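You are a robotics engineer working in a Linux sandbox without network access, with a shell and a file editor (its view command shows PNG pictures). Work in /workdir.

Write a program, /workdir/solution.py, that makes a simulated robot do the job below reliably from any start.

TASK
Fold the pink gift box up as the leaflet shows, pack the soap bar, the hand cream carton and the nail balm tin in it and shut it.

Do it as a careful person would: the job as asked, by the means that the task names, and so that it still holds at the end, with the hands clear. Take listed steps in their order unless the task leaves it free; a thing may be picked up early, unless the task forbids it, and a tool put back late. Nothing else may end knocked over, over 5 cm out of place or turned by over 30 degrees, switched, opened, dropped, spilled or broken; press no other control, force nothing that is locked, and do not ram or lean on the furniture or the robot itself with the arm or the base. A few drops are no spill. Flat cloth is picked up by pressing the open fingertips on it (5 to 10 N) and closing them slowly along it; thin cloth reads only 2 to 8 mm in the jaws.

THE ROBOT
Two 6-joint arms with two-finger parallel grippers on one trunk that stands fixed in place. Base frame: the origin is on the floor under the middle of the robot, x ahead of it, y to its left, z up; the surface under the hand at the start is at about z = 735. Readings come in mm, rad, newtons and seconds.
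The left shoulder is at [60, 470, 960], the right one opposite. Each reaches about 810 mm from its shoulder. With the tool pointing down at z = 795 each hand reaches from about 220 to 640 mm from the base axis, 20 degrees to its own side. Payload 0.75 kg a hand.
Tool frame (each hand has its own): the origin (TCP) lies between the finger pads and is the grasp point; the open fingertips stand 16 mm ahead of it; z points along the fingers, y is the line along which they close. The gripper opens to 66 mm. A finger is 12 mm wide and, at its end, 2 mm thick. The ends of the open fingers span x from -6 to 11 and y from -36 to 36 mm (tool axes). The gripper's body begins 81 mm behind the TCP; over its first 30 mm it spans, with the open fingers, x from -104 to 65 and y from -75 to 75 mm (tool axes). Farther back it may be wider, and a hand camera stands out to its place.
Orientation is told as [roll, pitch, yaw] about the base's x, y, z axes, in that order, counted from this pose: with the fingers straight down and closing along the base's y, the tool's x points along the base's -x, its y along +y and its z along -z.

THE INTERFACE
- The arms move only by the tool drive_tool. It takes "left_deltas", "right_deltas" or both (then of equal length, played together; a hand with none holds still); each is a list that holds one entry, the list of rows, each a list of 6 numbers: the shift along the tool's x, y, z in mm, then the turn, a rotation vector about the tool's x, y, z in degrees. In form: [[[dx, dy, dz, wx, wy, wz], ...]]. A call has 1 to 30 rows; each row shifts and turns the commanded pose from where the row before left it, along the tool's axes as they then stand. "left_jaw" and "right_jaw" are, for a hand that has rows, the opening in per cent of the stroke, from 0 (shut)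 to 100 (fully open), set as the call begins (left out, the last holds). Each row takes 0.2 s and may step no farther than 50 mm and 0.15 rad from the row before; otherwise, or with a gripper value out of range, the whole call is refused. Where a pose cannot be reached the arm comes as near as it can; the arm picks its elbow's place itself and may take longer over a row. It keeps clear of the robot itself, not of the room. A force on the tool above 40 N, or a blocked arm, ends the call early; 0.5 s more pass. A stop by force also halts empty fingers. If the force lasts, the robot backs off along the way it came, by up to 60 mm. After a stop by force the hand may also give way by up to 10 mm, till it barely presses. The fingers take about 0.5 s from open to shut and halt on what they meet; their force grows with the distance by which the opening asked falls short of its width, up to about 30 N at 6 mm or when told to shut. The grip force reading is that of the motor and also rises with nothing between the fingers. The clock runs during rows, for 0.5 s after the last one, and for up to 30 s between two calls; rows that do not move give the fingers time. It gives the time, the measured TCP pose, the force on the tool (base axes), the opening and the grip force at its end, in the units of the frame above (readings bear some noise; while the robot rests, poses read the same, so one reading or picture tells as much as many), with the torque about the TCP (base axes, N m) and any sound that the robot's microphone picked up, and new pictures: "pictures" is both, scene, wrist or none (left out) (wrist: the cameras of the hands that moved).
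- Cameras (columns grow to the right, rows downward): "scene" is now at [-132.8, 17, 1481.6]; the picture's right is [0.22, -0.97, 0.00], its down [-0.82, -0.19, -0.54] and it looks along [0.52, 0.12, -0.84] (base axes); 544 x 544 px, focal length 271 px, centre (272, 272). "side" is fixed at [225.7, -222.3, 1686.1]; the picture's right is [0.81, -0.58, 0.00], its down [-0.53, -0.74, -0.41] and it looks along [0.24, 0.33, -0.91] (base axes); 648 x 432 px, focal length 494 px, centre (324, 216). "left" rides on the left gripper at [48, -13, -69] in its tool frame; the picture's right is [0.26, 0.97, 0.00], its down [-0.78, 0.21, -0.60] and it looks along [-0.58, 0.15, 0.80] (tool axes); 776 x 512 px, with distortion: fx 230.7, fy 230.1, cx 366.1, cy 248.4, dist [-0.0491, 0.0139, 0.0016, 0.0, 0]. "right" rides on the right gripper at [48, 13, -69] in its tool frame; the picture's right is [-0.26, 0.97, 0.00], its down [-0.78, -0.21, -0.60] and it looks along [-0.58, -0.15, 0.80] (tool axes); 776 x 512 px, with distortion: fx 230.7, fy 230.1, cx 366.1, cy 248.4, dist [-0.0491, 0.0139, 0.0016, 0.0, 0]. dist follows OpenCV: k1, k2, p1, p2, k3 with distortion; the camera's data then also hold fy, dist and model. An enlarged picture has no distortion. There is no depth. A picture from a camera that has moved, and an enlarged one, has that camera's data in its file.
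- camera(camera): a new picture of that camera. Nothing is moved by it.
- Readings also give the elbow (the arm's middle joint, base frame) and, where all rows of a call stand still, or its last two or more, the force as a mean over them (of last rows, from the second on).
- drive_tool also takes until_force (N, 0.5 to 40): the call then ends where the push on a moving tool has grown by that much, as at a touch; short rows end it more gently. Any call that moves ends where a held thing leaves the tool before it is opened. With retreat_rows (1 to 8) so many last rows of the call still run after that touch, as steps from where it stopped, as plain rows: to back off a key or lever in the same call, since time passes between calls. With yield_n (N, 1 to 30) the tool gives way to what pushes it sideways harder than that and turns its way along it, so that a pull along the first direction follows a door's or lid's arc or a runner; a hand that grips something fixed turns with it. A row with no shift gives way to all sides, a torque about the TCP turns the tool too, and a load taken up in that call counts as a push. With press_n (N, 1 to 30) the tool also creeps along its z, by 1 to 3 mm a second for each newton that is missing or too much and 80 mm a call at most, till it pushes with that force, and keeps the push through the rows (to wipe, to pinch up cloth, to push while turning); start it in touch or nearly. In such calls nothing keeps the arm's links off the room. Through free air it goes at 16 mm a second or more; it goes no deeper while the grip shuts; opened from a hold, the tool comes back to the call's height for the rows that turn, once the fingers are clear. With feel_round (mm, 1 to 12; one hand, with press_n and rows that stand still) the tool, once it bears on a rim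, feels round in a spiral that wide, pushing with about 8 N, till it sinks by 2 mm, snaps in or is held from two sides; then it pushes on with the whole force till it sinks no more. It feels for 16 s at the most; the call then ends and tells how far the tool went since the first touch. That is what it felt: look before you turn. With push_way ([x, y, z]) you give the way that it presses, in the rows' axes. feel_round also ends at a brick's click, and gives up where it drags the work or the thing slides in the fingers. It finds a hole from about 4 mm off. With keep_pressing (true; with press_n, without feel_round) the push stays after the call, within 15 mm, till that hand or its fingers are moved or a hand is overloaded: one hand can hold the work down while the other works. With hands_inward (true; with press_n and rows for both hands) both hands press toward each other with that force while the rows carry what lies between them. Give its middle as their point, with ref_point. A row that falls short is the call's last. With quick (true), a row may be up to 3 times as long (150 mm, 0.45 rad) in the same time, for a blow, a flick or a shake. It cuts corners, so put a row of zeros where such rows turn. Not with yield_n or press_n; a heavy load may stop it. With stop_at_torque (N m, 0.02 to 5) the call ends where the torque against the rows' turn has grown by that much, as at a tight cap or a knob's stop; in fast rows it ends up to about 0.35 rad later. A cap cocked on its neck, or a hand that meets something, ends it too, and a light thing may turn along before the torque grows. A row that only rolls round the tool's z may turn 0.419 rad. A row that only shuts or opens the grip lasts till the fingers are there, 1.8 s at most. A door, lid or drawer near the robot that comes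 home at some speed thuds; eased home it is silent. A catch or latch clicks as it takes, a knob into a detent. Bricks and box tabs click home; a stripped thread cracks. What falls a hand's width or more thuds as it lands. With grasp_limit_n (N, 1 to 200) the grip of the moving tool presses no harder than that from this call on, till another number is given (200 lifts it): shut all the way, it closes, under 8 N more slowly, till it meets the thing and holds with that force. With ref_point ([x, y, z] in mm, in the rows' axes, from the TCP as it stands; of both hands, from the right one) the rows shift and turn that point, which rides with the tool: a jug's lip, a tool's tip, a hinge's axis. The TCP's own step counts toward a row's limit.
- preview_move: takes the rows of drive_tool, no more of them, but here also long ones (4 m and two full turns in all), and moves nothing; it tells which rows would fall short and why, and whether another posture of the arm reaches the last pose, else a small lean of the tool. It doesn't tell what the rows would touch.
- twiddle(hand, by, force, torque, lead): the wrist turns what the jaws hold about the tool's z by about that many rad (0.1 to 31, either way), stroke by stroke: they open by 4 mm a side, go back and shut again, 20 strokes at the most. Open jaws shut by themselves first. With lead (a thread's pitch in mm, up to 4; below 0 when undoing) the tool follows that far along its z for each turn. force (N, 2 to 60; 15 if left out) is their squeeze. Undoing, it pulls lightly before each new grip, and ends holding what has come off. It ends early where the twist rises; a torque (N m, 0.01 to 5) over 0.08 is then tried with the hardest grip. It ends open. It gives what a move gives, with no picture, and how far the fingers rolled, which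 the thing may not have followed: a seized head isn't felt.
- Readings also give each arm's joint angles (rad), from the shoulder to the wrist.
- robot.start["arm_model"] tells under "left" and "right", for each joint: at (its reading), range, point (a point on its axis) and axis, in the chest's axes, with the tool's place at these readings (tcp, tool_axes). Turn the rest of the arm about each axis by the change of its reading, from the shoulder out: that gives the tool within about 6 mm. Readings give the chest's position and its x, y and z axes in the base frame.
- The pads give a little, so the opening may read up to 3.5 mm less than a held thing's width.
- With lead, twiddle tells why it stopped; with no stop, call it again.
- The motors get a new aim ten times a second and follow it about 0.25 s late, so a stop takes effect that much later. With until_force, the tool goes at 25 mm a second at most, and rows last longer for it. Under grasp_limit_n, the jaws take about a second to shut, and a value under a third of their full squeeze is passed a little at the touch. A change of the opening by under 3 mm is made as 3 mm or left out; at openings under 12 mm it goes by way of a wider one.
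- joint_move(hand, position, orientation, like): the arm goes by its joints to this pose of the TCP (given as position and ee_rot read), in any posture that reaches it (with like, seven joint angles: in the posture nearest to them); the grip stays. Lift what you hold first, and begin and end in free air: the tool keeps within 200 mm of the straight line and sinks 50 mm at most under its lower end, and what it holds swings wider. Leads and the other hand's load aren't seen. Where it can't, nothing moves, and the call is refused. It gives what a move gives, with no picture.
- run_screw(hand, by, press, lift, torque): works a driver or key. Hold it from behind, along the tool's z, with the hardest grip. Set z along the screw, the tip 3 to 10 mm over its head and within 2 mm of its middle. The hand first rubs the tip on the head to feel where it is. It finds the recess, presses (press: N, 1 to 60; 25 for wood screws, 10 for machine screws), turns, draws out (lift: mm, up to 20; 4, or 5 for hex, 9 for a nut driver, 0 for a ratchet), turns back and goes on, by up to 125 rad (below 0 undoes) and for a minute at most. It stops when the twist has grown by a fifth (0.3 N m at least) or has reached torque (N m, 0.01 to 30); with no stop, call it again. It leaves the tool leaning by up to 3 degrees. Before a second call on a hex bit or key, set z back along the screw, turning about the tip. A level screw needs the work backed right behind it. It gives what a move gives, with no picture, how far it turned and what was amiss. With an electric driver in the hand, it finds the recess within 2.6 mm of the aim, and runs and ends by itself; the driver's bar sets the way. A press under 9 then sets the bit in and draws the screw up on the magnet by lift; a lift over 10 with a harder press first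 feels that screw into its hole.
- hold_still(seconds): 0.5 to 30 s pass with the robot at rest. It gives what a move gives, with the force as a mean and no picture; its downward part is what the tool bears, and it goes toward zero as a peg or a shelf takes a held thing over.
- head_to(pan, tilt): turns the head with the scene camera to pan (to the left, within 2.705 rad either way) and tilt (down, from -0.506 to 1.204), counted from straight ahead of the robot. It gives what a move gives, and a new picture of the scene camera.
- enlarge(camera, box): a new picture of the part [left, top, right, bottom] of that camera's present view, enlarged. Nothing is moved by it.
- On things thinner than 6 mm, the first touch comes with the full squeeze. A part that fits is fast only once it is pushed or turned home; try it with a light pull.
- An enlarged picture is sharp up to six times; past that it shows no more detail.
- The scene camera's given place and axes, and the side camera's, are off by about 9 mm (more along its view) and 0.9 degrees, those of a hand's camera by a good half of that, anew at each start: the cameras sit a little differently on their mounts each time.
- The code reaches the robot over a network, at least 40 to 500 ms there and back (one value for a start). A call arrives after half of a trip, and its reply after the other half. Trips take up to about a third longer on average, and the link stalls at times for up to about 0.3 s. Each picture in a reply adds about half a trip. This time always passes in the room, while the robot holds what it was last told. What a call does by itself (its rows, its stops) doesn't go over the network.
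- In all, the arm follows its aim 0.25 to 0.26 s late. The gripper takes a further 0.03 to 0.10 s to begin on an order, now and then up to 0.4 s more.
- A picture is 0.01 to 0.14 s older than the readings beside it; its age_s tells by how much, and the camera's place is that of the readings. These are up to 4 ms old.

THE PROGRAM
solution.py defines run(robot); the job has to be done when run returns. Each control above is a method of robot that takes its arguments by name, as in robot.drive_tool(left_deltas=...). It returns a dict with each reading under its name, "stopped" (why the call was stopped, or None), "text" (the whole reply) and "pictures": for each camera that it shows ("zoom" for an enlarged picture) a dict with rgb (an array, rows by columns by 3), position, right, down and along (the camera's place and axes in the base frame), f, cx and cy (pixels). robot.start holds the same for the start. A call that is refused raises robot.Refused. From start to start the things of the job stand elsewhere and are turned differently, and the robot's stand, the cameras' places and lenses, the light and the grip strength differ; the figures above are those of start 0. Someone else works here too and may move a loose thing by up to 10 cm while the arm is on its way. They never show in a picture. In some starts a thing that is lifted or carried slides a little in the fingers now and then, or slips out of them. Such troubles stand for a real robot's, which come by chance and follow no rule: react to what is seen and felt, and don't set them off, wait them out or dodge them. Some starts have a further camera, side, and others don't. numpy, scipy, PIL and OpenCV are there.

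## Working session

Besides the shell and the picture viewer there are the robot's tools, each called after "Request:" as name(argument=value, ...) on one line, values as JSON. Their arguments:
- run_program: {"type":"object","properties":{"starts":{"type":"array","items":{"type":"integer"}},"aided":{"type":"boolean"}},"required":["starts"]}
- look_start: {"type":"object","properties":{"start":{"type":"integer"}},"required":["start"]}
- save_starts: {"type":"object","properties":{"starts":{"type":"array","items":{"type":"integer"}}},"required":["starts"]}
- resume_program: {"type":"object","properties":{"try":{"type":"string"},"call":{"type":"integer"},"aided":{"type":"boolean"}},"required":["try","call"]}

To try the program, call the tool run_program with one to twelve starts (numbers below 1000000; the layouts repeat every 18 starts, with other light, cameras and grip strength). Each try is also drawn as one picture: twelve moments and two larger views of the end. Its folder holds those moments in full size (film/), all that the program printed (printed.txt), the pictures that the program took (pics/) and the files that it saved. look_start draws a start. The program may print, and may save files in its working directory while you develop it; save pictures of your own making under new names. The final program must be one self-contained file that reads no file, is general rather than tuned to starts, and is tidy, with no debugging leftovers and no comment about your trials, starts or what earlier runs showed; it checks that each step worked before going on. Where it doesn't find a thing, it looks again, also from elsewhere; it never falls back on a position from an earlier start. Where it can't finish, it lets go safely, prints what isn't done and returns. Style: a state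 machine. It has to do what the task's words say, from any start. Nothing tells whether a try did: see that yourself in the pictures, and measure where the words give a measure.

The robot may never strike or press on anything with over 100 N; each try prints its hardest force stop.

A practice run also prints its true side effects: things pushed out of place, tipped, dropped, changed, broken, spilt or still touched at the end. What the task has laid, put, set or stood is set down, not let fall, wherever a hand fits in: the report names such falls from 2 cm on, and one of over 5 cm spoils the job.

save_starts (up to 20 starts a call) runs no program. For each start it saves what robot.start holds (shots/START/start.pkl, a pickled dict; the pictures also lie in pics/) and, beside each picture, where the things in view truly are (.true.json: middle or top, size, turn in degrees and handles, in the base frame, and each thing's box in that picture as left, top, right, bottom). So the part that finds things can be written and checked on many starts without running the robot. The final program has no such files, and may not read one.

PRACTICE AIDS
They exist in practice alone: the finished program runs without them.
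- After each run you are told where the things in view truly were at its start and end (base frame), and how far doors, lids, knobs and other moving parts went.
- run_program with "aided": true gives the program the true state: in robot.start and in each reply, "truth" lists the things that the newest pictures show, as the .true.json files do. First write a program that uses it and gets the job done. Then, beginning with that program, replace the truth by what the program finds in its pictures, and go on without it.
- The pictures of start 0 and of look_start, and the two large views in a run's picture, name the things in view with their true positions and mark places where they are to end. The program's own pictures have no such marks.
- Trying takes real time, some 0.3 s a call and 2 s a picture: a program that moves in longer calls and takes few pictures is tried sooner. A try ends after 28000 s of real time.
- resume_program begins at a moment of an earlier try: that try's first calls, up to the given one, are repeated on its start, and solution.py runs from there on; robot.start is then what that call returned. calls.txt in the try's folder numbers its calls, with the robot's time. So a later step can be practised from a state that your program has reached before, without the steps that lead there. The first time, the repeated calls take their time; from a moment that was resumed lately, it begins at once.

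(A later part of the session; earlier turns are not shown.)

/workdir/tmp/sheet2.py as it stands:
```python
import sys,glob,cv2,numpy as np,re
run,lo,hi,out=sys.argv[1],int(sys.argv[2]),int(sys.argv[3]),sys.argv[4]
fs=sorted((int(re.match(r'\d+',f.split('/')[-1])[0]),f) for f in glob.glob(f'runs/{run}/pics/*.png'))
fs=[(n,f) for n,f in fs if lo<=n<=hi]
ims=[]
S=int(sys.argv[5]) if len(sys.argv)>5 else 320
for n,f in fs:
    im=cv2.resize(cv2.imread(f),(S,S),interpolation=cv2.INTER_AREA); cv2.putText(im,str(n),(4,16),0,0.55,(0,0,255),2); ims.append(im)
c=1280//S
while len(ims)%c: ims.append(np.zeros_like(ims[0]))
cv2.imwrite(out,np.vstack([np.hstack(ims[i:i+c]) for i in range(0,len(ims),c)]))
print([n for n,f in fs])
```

```bash
cd /workdir; sed -n '/^class Thing/,$p' src/g_scene.py; grep -n "HELD\|^HALF\|^CARD\|^HEIGHT" src/*.py; sed -n 1,45p src/e_box.py
```

```text
class Thing:
    """A block with rounded upright edges, known by its tints. Each has weights, a low and a high level."""

    def __init__(self, name, size, radius, tints):
        self.name, self.tints = name, tints
        self.stances = [(size, radius), ((size[0], size[2], size[1]), min(radius, 3))]
        self.stand(0)
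        self.pose, self.seat, self.seen, self.fallen = None, None, False, False

    def stand(self, stance):
        """Lays it flat (0) or on its side (1)."""
        size, radius = self.stances[stance]
        self.stance, self.size, self.round = stance, vec(*size), 2 * radius == size[0]
        bearings = np.array([quarter + step for quarter in range(0, 360, 90) for step in (1, 23, 45, 67, 89)])
        rays = np.c_[cosd(bearings), sind(bearings)]
        self.outline = np.sign(rays) * (self.size[:2] / 2 - radius) + radius * rays
        self.corners = np.array([(*corner, z) for z in (0, size[2]) for corner in self.outline])

    def solid(self):
        return Solid(self.pose(self.corners))

    def distance(self, one, other):
        """How far its outline at one pose is from that at another."""
        return cdist(one(self.corners)[:, :2], other(self.corners)[:, :2]).min(1).max()

    @staticmethod
    def tint(view, weights):
        return view.tint(vec(*weights) / view.grey)

    def shade(self, view, distance):
        """The picture as +1 where it has all of this thing's tints, lettering filled in, and -1 elsewhere."""
        shades = [2 * (self.tint(view, weights) - low) / (high - low) - 1 for weights, low, high in self.tints]
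        letters = np.ones((2 * int(3 * view.focal[0] / distance) + 1,) * 2)
        return cv2.morphologyEx(np.float32(np.clip(np.min(shades, 0), -1, 1)), cv2.MORPH_CLOSE, letters)

    def search(self, view, allowed):
        """The likeliest pose on the table, and its score."""
        votes, seen = from_above(view, self.shade(view, view.pose.p[2] - TABLE), 2 + self.size[2] / 2)
        yaws = [0] if self.round else range(0, 180, 6)
        return match_shape(np.where(allowed, votes * seen, -1), self.outline, yaws, 12)

    def fit(self, view, start, freedom=LYING, carton=None):
        """Moves a pose until the outline lies on the picture's edges; also gives how well edges and tint agree, up to 1.

        Blur and glare make a thing look larger or smaller, so the outline may swell all round."""
        distance = np.linalg.norm(start.p - view.pose.p)
        shade, scale = self.shade(view, distance), view.focal[0] / distance
        middle, x = self.size[2] / 2 * UP, np.zeros(7)

        def moved(x):
            return start @ tool_pose(middle + x[:3] * freedom[:3], rot(x[3:6] * freedom[3:] / 30), middle)

        def visible(points):
            return view.shows(points) & (carton.unhidden(points + 2 * UP, view.pose.p) if carton else True)
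        for reach in (10, 6, 3, 3):
            uv = view.project(moved(x)(self.corners))
            hull = ConvexHull(uv).vertices
            hull = np.r_[hull, hull[0]]
            sides = np.diff(uv[hull], axis=0)
            way = np.r_[0, np.cumsum(np.linalg.norm(sides, axis=1))]
            marks = (np.arange(80) + 0.5) / 80 * way[-1]
            points = np.stack([np.interp(marks, way, axis) for axis in self.corners[hull].T], 1)
            normals = unit(sides)[np.searchsorted(way, marks) - 1, ::-1] * (1, -1) * scale
            offsets = np.arange(-reach - 1.5, reach + 1.6, 0.5)
            uv = view.project(moved(x)(points))
            lines = uv[:, None] + offsets[:, None] * normals[:, None]
            falling = -5 * gaussian_filter1d(view.sample(shade, lines), 2, order=1)
            lit = view.sample(view.light, lines) > 60
            drop, shift = steepest(falling[:, 3:-3] * lit[:, 6:], offsets[3:-3])
            beside = moved(x)(points) + 2 / scale * normals @ view.pose.R[:, :2].T
            in_sight = visible(beside)
            seen = (drop > 0.5) & in_sight

            def misfit(x):
                across = ((view.project(moved(x)(points)) - uv) * normals).sum(1) / scale ** 2 - shift
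                return np.r_[across[seen] + 2.5 * np.tanh(x[6]), x]
            fit = least_squares(misfit, x, loss="soft_l1" if reach > 3 else "cauchy", f_scale=0.7)
            x = fit.x
        within = moved(x)(np.vstack([middle + share * (points - middle) for share in (0.55, 0.7, 0.85)]))
        within = view.project(within[visible(within)])
        filled = view.sample(shade, within[view.sample(view.light, within) > 60]) > -0.5
        edged = (np.abs(fit.fun[:-7]) < 1.5).sum() / max(36, in_sight.sum())
        return moved(x), edged * min(1, filled.sum() / max(30, 0.7 * len(filled)))


class Gift(Thing):
    """A thing to pack. Its slot tells how far from the box's middle it is to lie, and its turn."""

    def __init__(self, name, size, radius, tints, slot):
        super().__init__(name, size, radius, tints)
        self.slot = slot


class Tray(Thing):
    def __init__(self):
        super().__init__("tray", (180, 200, 9), 10, [((0.15, 0.85, -1), 0.012, 0.062)])

    @staticmethod
    def tint(view, weights):
        """The tray is so pale that its tint is counted from the table's."""
        tint = view.tint(vec(*weights) / view.grey)
        colour = np.maximum(view.pink / 0.02, tint / 0.2)
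        return tint - np.percentile(tint[colour <= max(1, np.percentile(colour, 15))], 30)


def make_gifts():
    """The gifts in the order of packing."""
    return [Gift("hand cream carton", (90, 28, 20), 0.5, [((-0.2, -1, 1.2), -0.03, 0.15), ((0.5, -1, 0.5), 0.02, 0.16)], (10, 90)),
            Gift("soap bar", (62, 40, 20), 3, [((-0.7, 1, -0.3), 0.0, 0.11)], (40, 0)),
            Gift("nail balm tin", (40, 40, 18), 20, [((0.2, 1, -1.2), 0.07, 0.23), ((1, -0.3, -0.7), 0.22, 0.46)], (50, 0))]


# The leaflet's drawings on its leaning sheet: across from the middle, up from the lower edge, width and height.
DRAWINGS = np.array([(-99, 51, 97, 75), (101, 47, 51, 71), (-146, 142, 86, 52), (-52, 139, 60, 62), (46, 137, 59, 73),
                     (150, 141, 87, 68), (-148, 220, 87, 44), (-48, 229, 82, 38), (49, 229, 80, 37), (154, 228, 86, 40)])
SHEET = np.array([(1, 0, 0), (0, sind(27), cosd(27))])
EASEL = np.array([(x, y, z) for x in (-210, 210) for y, z in ((0, 0), (135, 265), (193, 0))], float)


def find_easel(view):
    """The pose of the leaflet's lower edge, from the pattern of its pink drawings, and a score up to 1."""
    rays = np.c_[cosd(np.arange(0, 360, 60)), sind(np.arange(0, 360, 60))]
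    inner, outer = ((DRAWINGS[:, None, :2] + rays * (DRAWINGS[:, None, 2:] * share + margin)).reshape(-1, 2) @ SHEET
                    for share, margin in ((0.28, 0), (0.5, 9)))
    lit = view.light > 0.4 * np.percentile(view.light, 75)
    votes = np.clip((view.pink - np.median(view.pink[lit])) / 0.04, 0, 1) * lit
    best = (vec(700, 200, -60), -np.inf)
    for spread, counts in (((300, 620, 90), (41, 83, 31)), ((20, 20, 6), (11, 11, 9))):
        xs, ys, yaws = (np.linspace(at - wide, at + wide, count) for at, wide, count in zip(best[0], spread, counts))
        places = np.array([(x, y, TABLE) for x in xs for y in ys])
        for yaw in yaws:
            points = places[:, None] + np.vstack([inner, outer]) @ turn(UP, yaw).T
            samples = view.sample(votes, view.project(points)) * view.shows(points)
            scores = samples[:, :len(inner)].mean(1) - samples[:, len(inner):].mean(1)
            if scores.max() > best[1]:
                best = (vec(*places[scores.argmax(), :2], yaw), scores.max())
    return box_pose(*best[0]), best[1]


def find_brink(view):
    """For each cell of the grid, how far it is from where the brown floor shows beyond the table's edge, or may be."""
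    brown, seen = from_above(view, view.tint((0.5, 0.5, -1)))
    floor = cv2.morphologyEx(np.uint8((brown > 0.33) & seen), cv2.MORPH_OPEN, np.ones((15, 15)))
    beyond = ~view.shows(np.dstack([np.maximum(GRID, (DECK_FRONT + 130, -np.inf)), np.full(seen.shape, TABLE)]))
    floor = np.uint8(cv2.dilate(floor, np.ones((15, 15))) & (brown > 0.33) & seen | beyond)
    return cv2.distanceTransform(1 - floor, cv2.DIST_L2, 3) * CELL


def on_grid(values, points):
    cells = np.round((points[..., :2] - GRID[0, 0]) / CELL).astype(int)
    return values[tuple(np.moveaxis(np.clip(cells, 0, np.array(values.shape) - 1), -1, 0))]
src/e_box.py:6:CARD = 1.5
src/e_box.py:7:HALF_X, HALF_Y, HEIGHT = 86.0, 59.5, 52.0
src/g_scene.py:55:LYING, HELD = vec(20, 20, 0, 0, 0, 20), vec(20, 1, 0.2, 0, 0.6, 0.3)
src/l_find.py:86:        pose, share = gift.fit(view, tool @ held, HELD)


# ---------------------------------------------------------------- the blank
# Box frame: origin on the table under the floor's middle, x to the right, y toward the lid.

CARD = 1.5
HALF_X, HALF_Y, HEIGHT = 86.0, 59.5, 52.0
SET_SHARE = 0.615  # the share of a bend that a crease keeps


def both_halves(half):
    return half + [(-x, y) for x, y in reversed(half)]


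def make_panels():
    """name: (parent, a point of the hinge, the hinge's axis, outline in the flat blank)."""
    panels = {
        "floor": (None, (0, 59.5), (-1, 0), both_halves([(86, -59.5), (86, 59.5)])),
        "front": ("floor", (0, -59.5), (-1, 0), both_halves([(86, -111.5), (86, -59.5)])),
        "rim": ("front", (0, -111.5), (-1, 0), both_halves([(84.4, -116.2), (84.4, -111.5)])),
        "inner": ("rim", (0, -116.2), (-1, 0), both_halves([(31, -167.1), (33, -169.2), (63, -169.2), (65, -167.1),
                                                             (82, -167.1), (84.4, -116.2)])),
        "back": ("floor", (0, 59.5), (1, 0), both_halves([(86, 59.5), (86, 111.5)])),
        "lid": ("back", (0, 111.5), (1, 0), both_halves([(82.6, 111.5), (82.6, 224)])),
        "flap": ("lid", (0, 224), (1, 0), both_halves([(78.5, 224), (66.6, 269.3)])),
    }
    for side, s in (("left", -1), ("right", 1)):
        def mirrored(outline, sy=1):
            return [(s * x, sy * y) for x, y in outline][::s * sy]
        ear = [(88, 57.2), (137.2, 57.2), (137.3, 96.2), (127.3, 116.4), (88, 116.4)]
        wing = [(82.6, 117.2), (92.5, 119.9), (100.4, 125.2), (107.6, 132.9), (115.9, 144.4), (127.6, 167.3),
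                (127.6, 203), (82.6, 220.5)]
        wall = [(86, -57.2), (138.5, -57.2), (138.5, 57.2), (86, 57.2)]
        panels[side] = ("floor", (s * 86, 0), (0, -s), mirrored(wall))
        panels[side + " front ear"] = (side, (0, -57.2), (-1, 0), mirrored(ear, -1))
        panels[side + " back ear"] = (side, (0, 57.2), (1, 0), mirrored(ear))
        panels[side + " wing"] = ("lid", (s * 82.6, 0), (0, -s), mirrored(wing))
    return panels


PANELS = make_panels()
OUTLINE = np.array(both_halves([
    (31, -167.1), (33, -169.2), (63, -169.2), (65, -167.1), (82, -167.1), (84.4, -116.6), (88, -116.4),
    (127.3, -116.4), (137.3, -96.2), (137.2, -57), (138.5, -57), (138.5, 57), (137.2, 57), (137.3, 96.2),
    (127.3, 116.4), (88, 116.4), (82.6, 117.2), (92.5, 119.9), (100.4, 125.2), (107.6, 132.9), (115.9, 144.4),
```

```bash
cd /workdir; ls runs/083_start123/pics | grep png | sed 's/_.*//' | sort -n | tail -30 | tr '\n' ' '; n=$(ls runs/083_start123/pics | grep png | sed 's/_.*//' | sort -n | tail -20 | head -1); python3 tmp/sheet2.py 083_start123 $n 2000 tmp/s123.png 320
```

```text
960 961 971 972 973 974 975 976 977 978 979 980 981 982 983 984 985 986 987 988 989 990 991 992 993 994 995 996 997 998 [979, 980, 981, 982, 983, 984, 985, 986, 987, 988, 989, 990, 991, 992, 993, 994, 995, 996, 997, 998]
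```

View /workdir/tmp/s123.png

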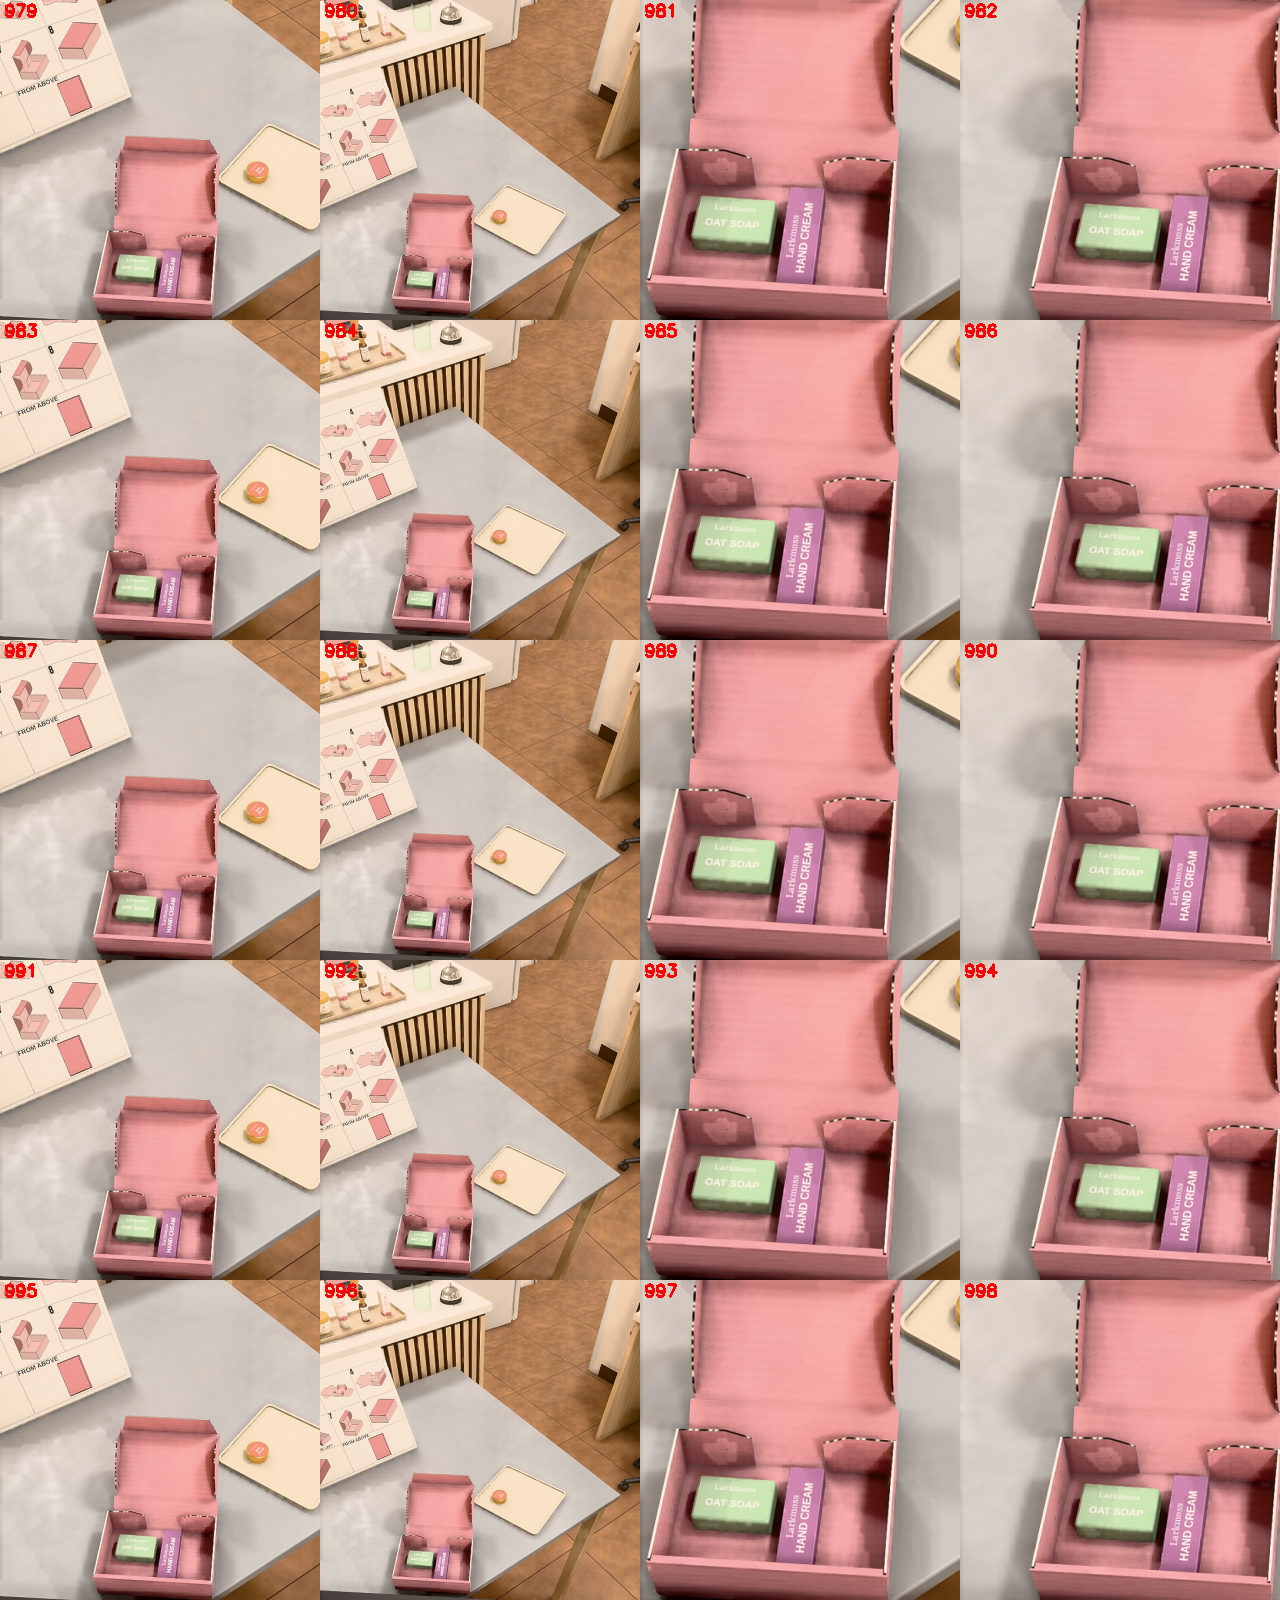

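```bash
cd /workdir; ls runs/083_start123/pics | grep png | sed 's/_.*//' | sort -n | tail -58 | head -32 | tr '\n' ' '; n=$(ls runs/083_start123/pics | grep png | sed 's/_.*//' | sort -n | tail -43 | head -1); python3 tmp/sheet2.py 083_start123 $n 971 tmp/s123.png 320; cat tmp/x17.py; cat tmp/x14.py | head -30; cat mk.sh
```

```text
829 853 854 856 864 865 868 879 880 882 894 895 904 905 906 909 920 921 922 925 936 937 938 940 947 948 949 951 960 961 971 972 [909, 920, 921, 922, 925, 936, 937, 938, 940, 947, 948, 949, 951, 960, 961, 971]
from x14 import *
j=ckload('/workdir/runs/077_start103/ck_surveyed_51.pkl'); bulk=[j.bulk(a) for a in j.arms.values()]
base=Carton(box_pose(338,139,-60)).bent({**LOCKED,'left back ear':87,'right back ear':87,'back':35,'left wing':95,'right wing':95,'flap':60})
for n in(1053,1092,1118,1140,1163,1184,1210,1236):
    t=Tracker(picview(f'/workdir/runs/076_start103/pics/{n}_zoom.png',j),bulk)
    gs=[base] if n==1053 else [o.at(base.pose) for o in Shut(base.at(Pose())).outcomes]+[base]
    base=t.locate(gs,Belief(gs,False)); print(n,xyy(base.pose),'%.2f'%t.agreement(base),[round(base.angles[k]) for k in('back','lid','flap')])
from h1 import *
import json,pickle
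Motion.say=lambda *a:None
def picview(f,j):
    d=json.load(open(f[:-4]+'.json')); d['rgb']=cv2.imread(f)[...,::-1].copy(); v=View(d)
    return View(d,j.head_error@v.pose,j.head.grey)
if __name__=='__main__':
  out=[]
  for d in sorted(glob.glob('/workdir/runs/07[01]_start*')):
    txt=open(d+'/out.txt').read(); n=re.findall(r'(\d+) t=.* shut the lid',txt)
    if not n: continue
    j=ckload(d+f'/ck_shut_lid_{n[0]}.pkl'); m=Shut(j.box); c,ps=j.team(m,j.carton.pose)
    hv=[f for f in sorted(glob.glob(d+'/hover_*.pkl')) if int(f[-8:-4])>int(n[0])]
    pics=sorted(glob.glob(d+'/pics/*zoom.png'),key=lambda f:int(f.split('/')[-1].split('_')[0]))
    pics=[f for f in pics if int(f.split('/')[-1].split('_')[0])>int(n[0])][-40:]
    sums={cv2.imread(f)[::8,::8].sum():f for f in pics}
    for tag in('ajar','ready','in','off'):
        s=sorted(glob.glob(d+f'/snap_*_{tag}.png'))[0]; f=sums[cv2.imread(s)[::8,::8].sum()]
        l=re.search(rf'^ +{tag} bac=(\d+) lid=(\d+) (?:fla=(-?\d+))?.*?\[(.*?)\]',txt,re.M)
        b=[ps[0].bulk[9 if tag!='off' else 11],dict(ajar=ps[2].bulk[1],ready=ps[1].bulk[1],off=ps[1].bulk[-1]).get(tag,ps[1].bulk[-2])]
        out.append(dict(ck=d+f'/ck_shut_lid_{n[0]}.pkl',f=f,tag=tag,ang=[int(x or 0) for x in l.groups()[:3]],shift=np.array(l[4].split(),float),bulk=b))
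  pickle.dump(out,open('/workdir/tmp/ajar.pkl','wb')); print(len(out))
#!/bin/bash
# mk.sh experiment.py [checkpoint.pkl]
cat src/[a-z]_*.py dev/devkit.py $1 > solution.py
if [ -n "$2" ]; then python3 -c "
import base64,sys,re
f='$2'; n=re.search(r'_(\d+)\.pkl',f).group(1)
print('CK=',base64.b64encode(open(f,'rb').read())); print('CKN=',n); print(f,'call',n,file=sys.stderr)" >> solution.py; fi
python3 -m py_compile solution.py
```

View /workdir/tmp/s123.png

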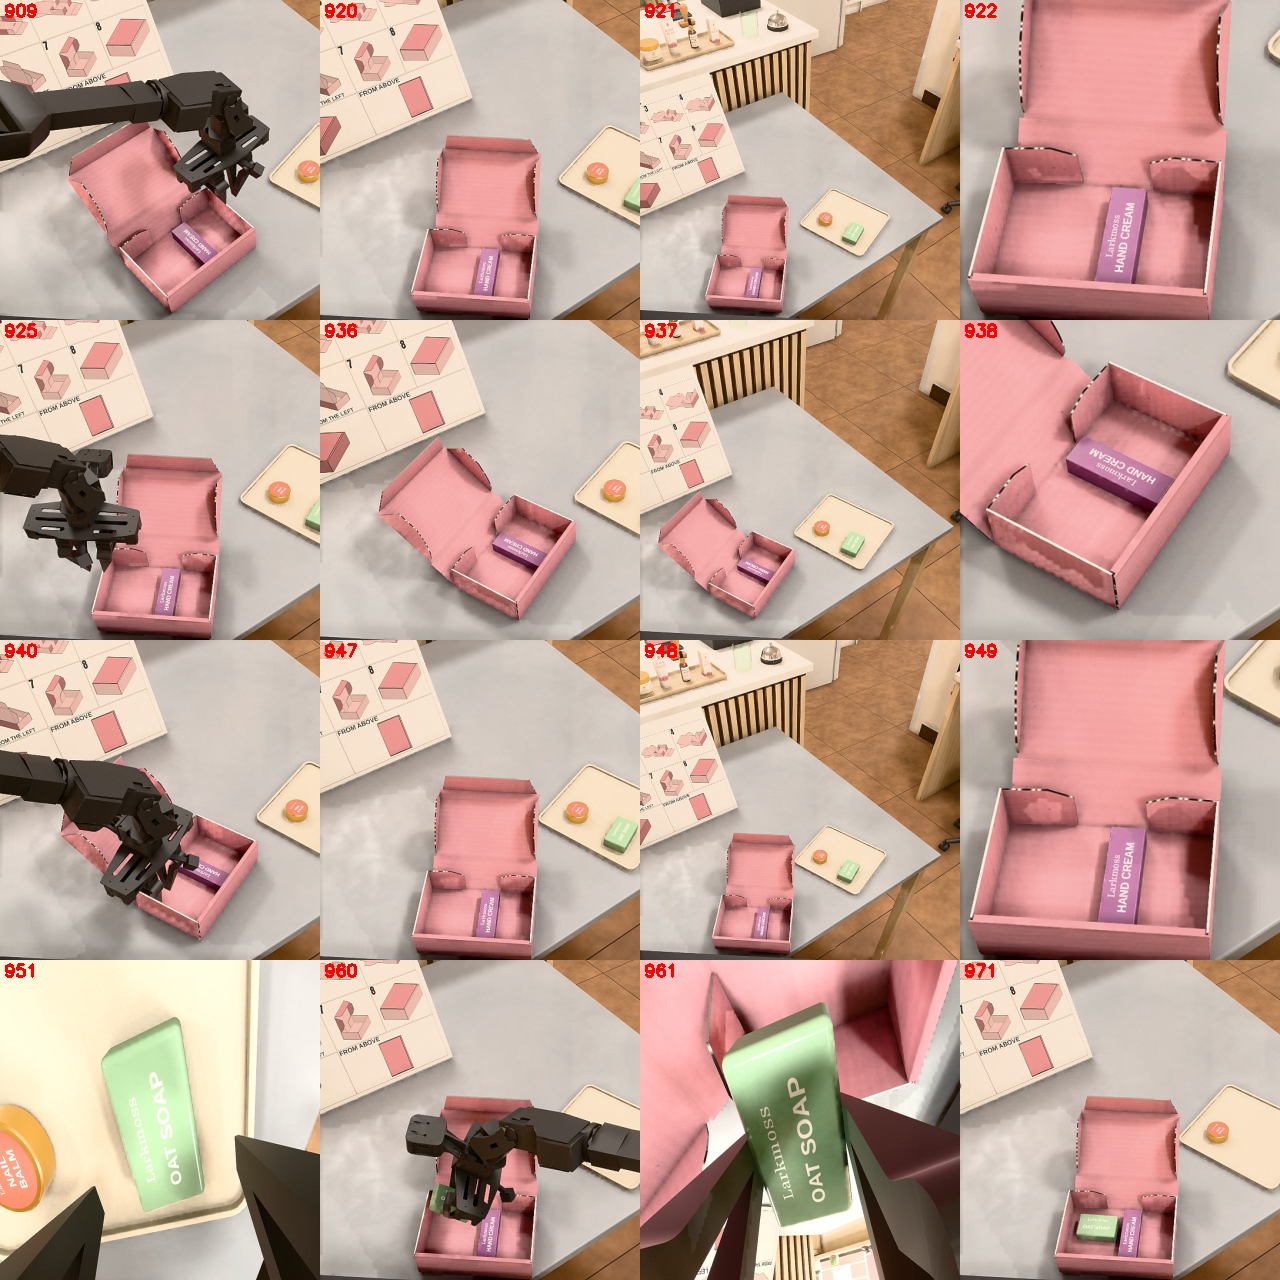

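```bash
cd /workdir; cat src/f_plan.py; cat tmp/h1.py | head -40
```

```text
# ---------------------------------------------------------------- clearance and the choice of postures

class Solid:
    """A convex body."""

    def __init__(self, corners):
        self.corners = np.array(corners, float)
        self.planes = np.unique(ConvexHull(self.corners).equations.round(5), axis=0)

    def distances(self, points):
        return (points @ self.planes[:, :3].T + self.planes[:, 3]).max(-1)

    def distance(self, points):
        return self.distances(points).min(initial=FAR)

    def edge_points(self, step):
        on = np.abs(self.corners @ self.planes[:, :3].T + self.planes[:, 3]) < 0.02
        return np.vstack([np.linspace(a, b, 2 + int(np.linalg.norm(b - a) / step))
                          for i, a in enumerate(self.corners) for j, b in enumerate(self.corners[:i])
                          if (on[i] & on[j]).sum() > 1])


def block(xs, ys, zs):
    return Solid([(x, y, z) for x in xs for y in ys for z in zs])


FAR = 60.0
FINGER = Solid(np.vstack([finger_corners(1, 0, 65), finger_corners(1, 0, 65)[4:] - (0, 0, 32)]))
BODY = [block((-32, 32), (-76, 76), (-125, -80)), block((-38, 38), (-38, 38), (-235, -80)),
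        block((25, 66), (-30, 30), (-105, -62)), block((-118, -30), (-33, 33), (-142, -88))]
BODY_POINTS = np.vstack([part.edge_points(16) for part in BODY])
FINGER_POINTS = FINGER.edge_points(10)
DECK, DECK_FRONT = 843.0, 190.0
PLATFORM = block((-400, DECK_FRONT), (-620, 620), (DECK - 60, DECK))
FOREARM = 38.0
BALLS = np.array([(3, 1, 6, 12), (3, 4, -16, 18), (0, 10, -44, 26), (3, -1, 6, 12), (3, -4, -16, 18), (0, -10, -44, 26),
                  (0, 52, -100, 34), (0, -52, -100, 34), (0, 0, -100, 44), (45, 0, -84, 35), (-55, 0, -115, 38),
                  (-92, 0, -115, 38), (0, 0, -150, 44), (0, 0, -200, 44)], float)
RADII = np.r_[BALLS[:, 3], [FOREARM] * 6]


def balls(p, R, gap, elbow):
    """The middles of the balls that cover a hand and its forearm, for one pose or for many."""
    spread = np.sign(BALLS[:, 1]) * (np.arange(len(BALLS)) < 6) * np.asarray(gap, float)[..., None] / 2
    hand = p[..., None, :] + (BALLS[:, :3] + spread[..., None] * vec(0, 1, 0)) @ R.swapaxes(-1, -2)
    wrist = hand[..., -1:, :]
    return np.concatenate([hand, wrist + (elbow[..., None, :] - wrist) * np.linspace(1 / 6, 1, 6)[:, None]], -2)


def apart(one, other):
    """The room between two arms, each given by one or more sets of balls."""
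    gaps = cdist(one.reshape(-1, 3), other.reshape(-1, 3)) - np.resize(RADII, other.size // 3)
    return (gaps.min(1) - np.resize(RADII, one.size // 3)).min()


@lru_cache(None)
def hand_points(gap):
    finger = FINGER_POINTS + (0, gap / 2, 0)
    return np.vstack([finger, finger * (1, -1, 1), BODY_POINTS])


def hand_distance(pose, gap, points, fingers=True):
    """How far points are from the hand's body and, if asked, from its fingers."""
    local = (points - pose.p) @ pose.R
    local[:, 1] = np.abs(local[:, 1])
    local = local[(np.abs(local - (-25, 0, -110)) < (125, 105, 155)).all(1)]
    distance = min(part.distance(local) for part in BODY)
    return min(distance, FINGER.distance(local - (0, gap / 2, 0))) if fingers else distance


class Stage:
    """A moment of a move: all points that the hand's body has to miss, and those that its fingers have to miss too."""

    def __init__(self, everything, shunned=None):
        self.everything = everything
        self.shunned = everything if shunned is None else shunned

    @classmethod
    def of(cls, carton, touch=()):
        return cls(carton.points(), carton.points([name for name in PANELS if name not in touch]))

    def room(self, pose, gap):
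        return min(hand_distance(pose, gap, self.shunned) * 2 - 2, hand_distance(pose, gap, self.everything, False) - 4)


def swept(moments):
    """Of the box's points at several moments, those that move."""
    return np.array(moments)[:, np.ptp(moments, axis=0).max(1) > 1].reshape(-1, 3)


class Way:
    """One way to do a move: for each stage a tool pose in the box frame and a gap of the jaws."""

    def __init__(self, poses, gaps, effort=0.0, **details):
        self.poses, self.gaps, self.effort = poses, np.broadcast_to(gaps, len(poses)), effort
        self.__dict__.update(details)


class Move:
    """Something for a hand to do. Helpers are moves of the other hand, each with the stages it goes along with."""

    def __init__(self, what, ways, stages, helpers=(), sides=SIDES):
        self.what, self.ways, self.stages, self.helpers, self.sides = what, ways, stages, helpers, sides
        self.p = np.array([[pose.p for pose in way.poses] for way in ways])
        self.R = np.array([[pose.R for pose in way.poses] for way in ways])
        self.gaps, self.efforts = np.array([way.gaps for way in ways]), np.array([way.effort for way in ways])
        self.swept = swept([stage.everything for stage in stages])
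        self.meets, self.rooms, self.in_sight = (), {}, True

    def room(self, way):
        """A way's least spare room from the box and the table; the fingers may come closer than the rest."""
        if way not in self.rooms:
            self.rooms[way] = min(min(pose(BODY_POINTS)[:, 2].min() - 6, stage.room(pose, gap))
                                  for pose, gap, stage in zip(way.poses, way.gaps, self.stages))
        return self.rooms[way]


class Plan:
    """A way of a move, taken by one arm with the box at a given place."""

    def __init__(self, arm, move, way, place, path, elbows, cost):
        self.arm, self.move, self.way, self.place, self.path, self.elbows, self.cost = arm, move, way, place, path, elbows, cost
        self.tightness = None

    @property
    def poses(self):
        return [self.place @ pose for pose in self.way.poses]

    @cached_property
    def bulk(self):
        poses = self.poses
        return balls(np.array([pose.p for pose in poses]), np.array([pose.R for pose in poses]), self.way.gaps, self.elbows)


class Planner(Motion):
    """Picks postures that reach well and keep clear, and travels between them."""

    def __init__(self, robot):
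        super().__init__(robot)
        self.carton = None
        self.fixtures = {"platform": PLATFORM}

    @property
    def box(self):
        """The carton in its own frame."""
        return self.carton.at(Pose())

    def free(self, points, apart_from=()):
        """How far points are from all that stands about besides the box."""
        return min(fixture.distance(points) for name, fixture in self.fixtures.items() if name not in apart_from)

    def clearance(self, pose, gap, bulk, box_points, meets=()):
        """The hand's and the forearm's spare room from what stands about, and the forearm's from the box."""
        forearm = bulk[-7:]
        return min(self.free(pose(hand_points(round(gap))), meets) - 4, self.free(forearm) - FOREARM + 5,
                   cdist(forearm, box_points).min(initial=2 * FAR) - FOREARM)

    def bulk(self, arm, q=None, gap=None):
        q = arm.q if q is None else q
        pose = arm.true_pose(q)
        return balls(pose.p, pose.R, arm.gap if gap is None else gap, arm.frames(q)[1][2])

    @staticmethod
    def reach(move, place, arm):
        """For each way: its cost with that of stretching and of a straight wrist, its joint path and the elbow's."""
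        q, span, elbows = arm.postures(place(move.p), place.R @ move.R)
        q = np.unwrap(q, axis=2)
        spare = (np.minimum(q - arm.limits[:, 0], arm.limits[:, 1] - q) * vec(1, 3, 1, 1, 1, 1)).min((2, 3))
        bend = np.abs(q[..., 4]).min(2)
        twist = np.abs(np.diff(q[..., 3], axis=2)).sum(2)
        cost = (np.maximum(0, span.max(1) - 540) / 25) ** 2 + (np.maximum(0, 0.65 - bend) / 0.2) ** 2 + 0.6 * twist \
            + 0.25 * np.abs(q[..., 3]).max(2) ** 2 + 0.5 * (q[..., 0, 4] < 0) + np.maximum(0, 0.4 - spare) * 4
        cost[(spare < 0.1) | (bend < 0.22) | (span.max(1) > 592)] = np.inf
        return cost.min(0) + move.efforts, q[cost.argmin(0), np.arange(len(move.ways))], elbows

    def rank(self, move, place, arm):
        """An arm's plans for a move, cheapest first."""
        costs, paths, elbows = self.reach(move, place, arm)
        return [Plan(arm, move, move.ways[i], place, paths[i], elbows[i], costs[i])
                for i in np.argsort(costs)[:np.isfinite(costs).sum()] if move.rooms.get(move.ways[i], 0) >= 0]

    def tightness(self, plan):
        """What it costs that a plan passes close to things; no price will do if it meets one."""
        if plan.tightness is None:
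            room = plan.move.room(plan.way)
            for i, stage in enumerate(plan.move.stages):
                if room >= 0:
                    pose, box_points = plan.place @ plan.way.poses[i], plan.place(stage.everything[::8])
                    room = min(room, self.clearance(pose, plan.way.gaps[i], plan.bulk[i], box_points, plan.move.meets))
            plan.tightness = np.inf if room < 0 else (max(0, 14 - room) / 7) ** 2
        return plan.tightness

    def best(self, plans, beside, limit=np.inf):
        """The cheapest of ranked plans that keeps clear of everything, the other arm's bulk included: cost and plan."""
        best = None
        for plan in plans:
            if plan.cost >= limit:
                break
            room = apart(plan.bulk, beside) if plan.tightness != np.inf else 0
            cost = plan.cost + (np.inf if room < 8 else (max(0, 40 - room) / 16) ** 2)
            if cost < limit and cost + self.tightness(plan) < limit:
                limit, best = cost + plan.tightness, plan
        return limit if best else np.inf, best

    def team(self, move, place, limit=40.0):
        """The cheapest plans for a move and its helpers with the box at a place: cost and plans."""
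        squeeze = (max(0, 8 - self.free(place(move.swept))) / 2.5) ** 2
        best = []
        for arm in (self.arms[side] for side in move.sides):
            helps = None
            works = (work for work in self.rank(move, place, arm)
                     if squeeze + work.cost < limit and squeeze + work.cost + self.tightness(work) < limit)
            for work in islice(works, 16):
                helps = helps or [self.rank(helper, place, self.other(arm)) for helper, _ in move.helpers]
                cost, plans = squeeze + work.cost + work.tightness, [work]
                for ranked, (_, stages) in zip(helps, move.helpers):
                    extra, plan = self.best(ranked, work.bulk[stages], (limit - cost) / 0.6)
                    cost, plans = cost + 0.6 * extra, plans + [plan]
                if cost < limit:
                    limit, best = cost, plans
        return limit if best else np.inf, best

    def route(self, arm, q, gap=None, load=()):
        """A joint path to a posture, as high as it takes, and the room that it lacks.

        `load` has a held thing's points in the tool frame."""
        stage = Stage(self.carton.points() if self.carton else np.empty((0, 3)))
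        other, widest = self.bulk(self.other(arm)), max(arm.gap, gap or 0)

        def room(q):
            pose, bulk = arm.true_pose(q), self.bulk(arm, q, widest)
            rooms = [self.clearance(pose, widest, bulk, stage.everything[::6]), stage.room(pose, widest),
                     apart(bulk, other) - 5, pose(hand_points(round(widest)))[:, 2].min() - TABLE - 8]
            if len(load):
                rooms += [cdist(pose(load), stage.everything).min() - 8, self.free(pose(load)) - 5]
            return min(rooms)

        def raised(q, height):
            return q - vec(0, height / max(300, np.linalg.norm(arm.frames(q)[0].p - arm.pivots[1])), 0, 0, 0, 0)
        start, best = arm.q_goal, (-np.inf, None)
        wanted = min(25, room(start) - 1, room(q) - 1)
        for first, last in ((0, 0), (40, 40), (0, 90), (90, 0), (90, 90), (160, 60), (60, 160), (160, 160), (250, 250)):
            corners = [start, raised(start, first), raised(q, last), q]
            path = np.vstack([np.linspace(a, b, 2 + int(np.abs((b - a) * JOINT_PACE).max() / 0.06))[1:]
                              for a, b in zip(corners, corners[1:]) if (a != b).any()] + [q])
            best = max(best, (min(map(room, path)), path), key=lambda way: way[0])
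            if best[0] >= wanted:
                break
        return best[1], max(0, min(wanted, 0) - best[0])

    def travel(self, arm, q, gap=None, load=()):
        path, lack = self.route(arm, q, gap, load)
        if lack > 3:
            raise Trouble(f"the {arm.side} hand finds no free way")
        self.glide(arm, path, gap)

    def glide(self, arm, path, gap=None):
        """Follows a joint path, starting and ending gently."""
        path = np.vstack([arm.q_goal, path])
        way = np.r_[0, np.cumsum(np.abs(np.diff(path, axis=0) * JOINT_PACE).max(1) + 1e-9)]
        count = int(way[-1] / 0.085) + 3
        marks = way[-1] * (0.5 - 0.5 * np.cos(np.pi * np.arange(1, count + 1) / count))
        rows = np.stack([np.interp(marks, way, joint) for joint in path.T], 1)
        self.play(arm, rows, np.zeros(3), gap, free=True)

    @staticmethod
    def parked(arm):
        q = arm.postures(vec(330, arm.sign * 420, 1000), TOOL_DOWN)[0][0]
        return np.r_[q[:5], np.clip(arm.q_goal[5], -1.5, 1.5)]

    def park(self, *arms):
        """Takes hands out of the way and out of the pictures, first the one that has the freer way."""
        busy = [arm for arm in arms if np.abs(self.parked(arm) - arm.q_goal)[:3].max() > 0.1]
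        if len(busy) > 1 and self.route(busy[0], self.parked(busy[0]))[1] > self.route(busy[1], self.parked(busy[1]))[1]:
            busy.reverse()
        for arm in busy:
            self.travel(arm, self.parked(arm))
            if np.linalg.norm(arm.reading.twist_to(arm.aim)[3:]) > 0.035:  # a free hand never lags this far behind its command
                arm.aim, arm.droop = arm.reading, np.zeros(6)
import sys; sys.path.insert(0,'/workdir/tmp')
from env import *
import zlib,re,os
def ckload(f):
    ns={}; src=open('/workdir/dev/devkit.py').read(); exec(src[src.index('def _build'):src.index('def dump')],globals())
    m=Job.__new__(Job); m.__dict__.update(_build(pickle.loads(zlib.decompress(open(f,'rb').read())),{})); return m
def cks(d): return sorted(glob.glob(d+'/ck_*.pkl'),key=lambda f:int(re.search(r'_(\d+)\.pkl',f)[1]))
if __name__=='__main__':
  ims=[]
  for s,n in ((69,927),(61,787),(61,812),(66,1005),(66,967),(41,804)):
    d=f'/workdir/runs/066_start{s}'; f=min(glob.glob(d+'/gift_*.pkl'),key=lambda f:abs(int(f[-8:-4])-n)); v,e=kept(f); j=ckload(cks(d)[-1])
    side='left' if (s,n) in((61,812),(66,1005)) else 'right'
    v.grey=j.arms[side].lens.grey; g=[g for g in make_gifts() if g.name==e['name_']][0]; guess=Pose(*e['guess'])
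    sh=g.shade(v,np.linalg.norm(guess.p-v.pose.p)); c=v.project(guess((0,0,g.size[2]))+np.array([(a,b,0) for a in(-10,10) for b in(-10,10)]))
    print(f[-25:],np.round(v.grey,2).tolist(),[np.round(v.sample(g.tint(v,w),c),2).tolist() for w,_,_ in g.tints],v.rgb[int(c[0,1]),int(c[0,0])])
    ims.append(cv2.resize(np.vstack([v.rgb[...,::-1],np.uint8(np.dstack([sh*127+128]*3))]),(210,280),interpolation=cv2.INTER_AREA))
  tile(ims,6)
```

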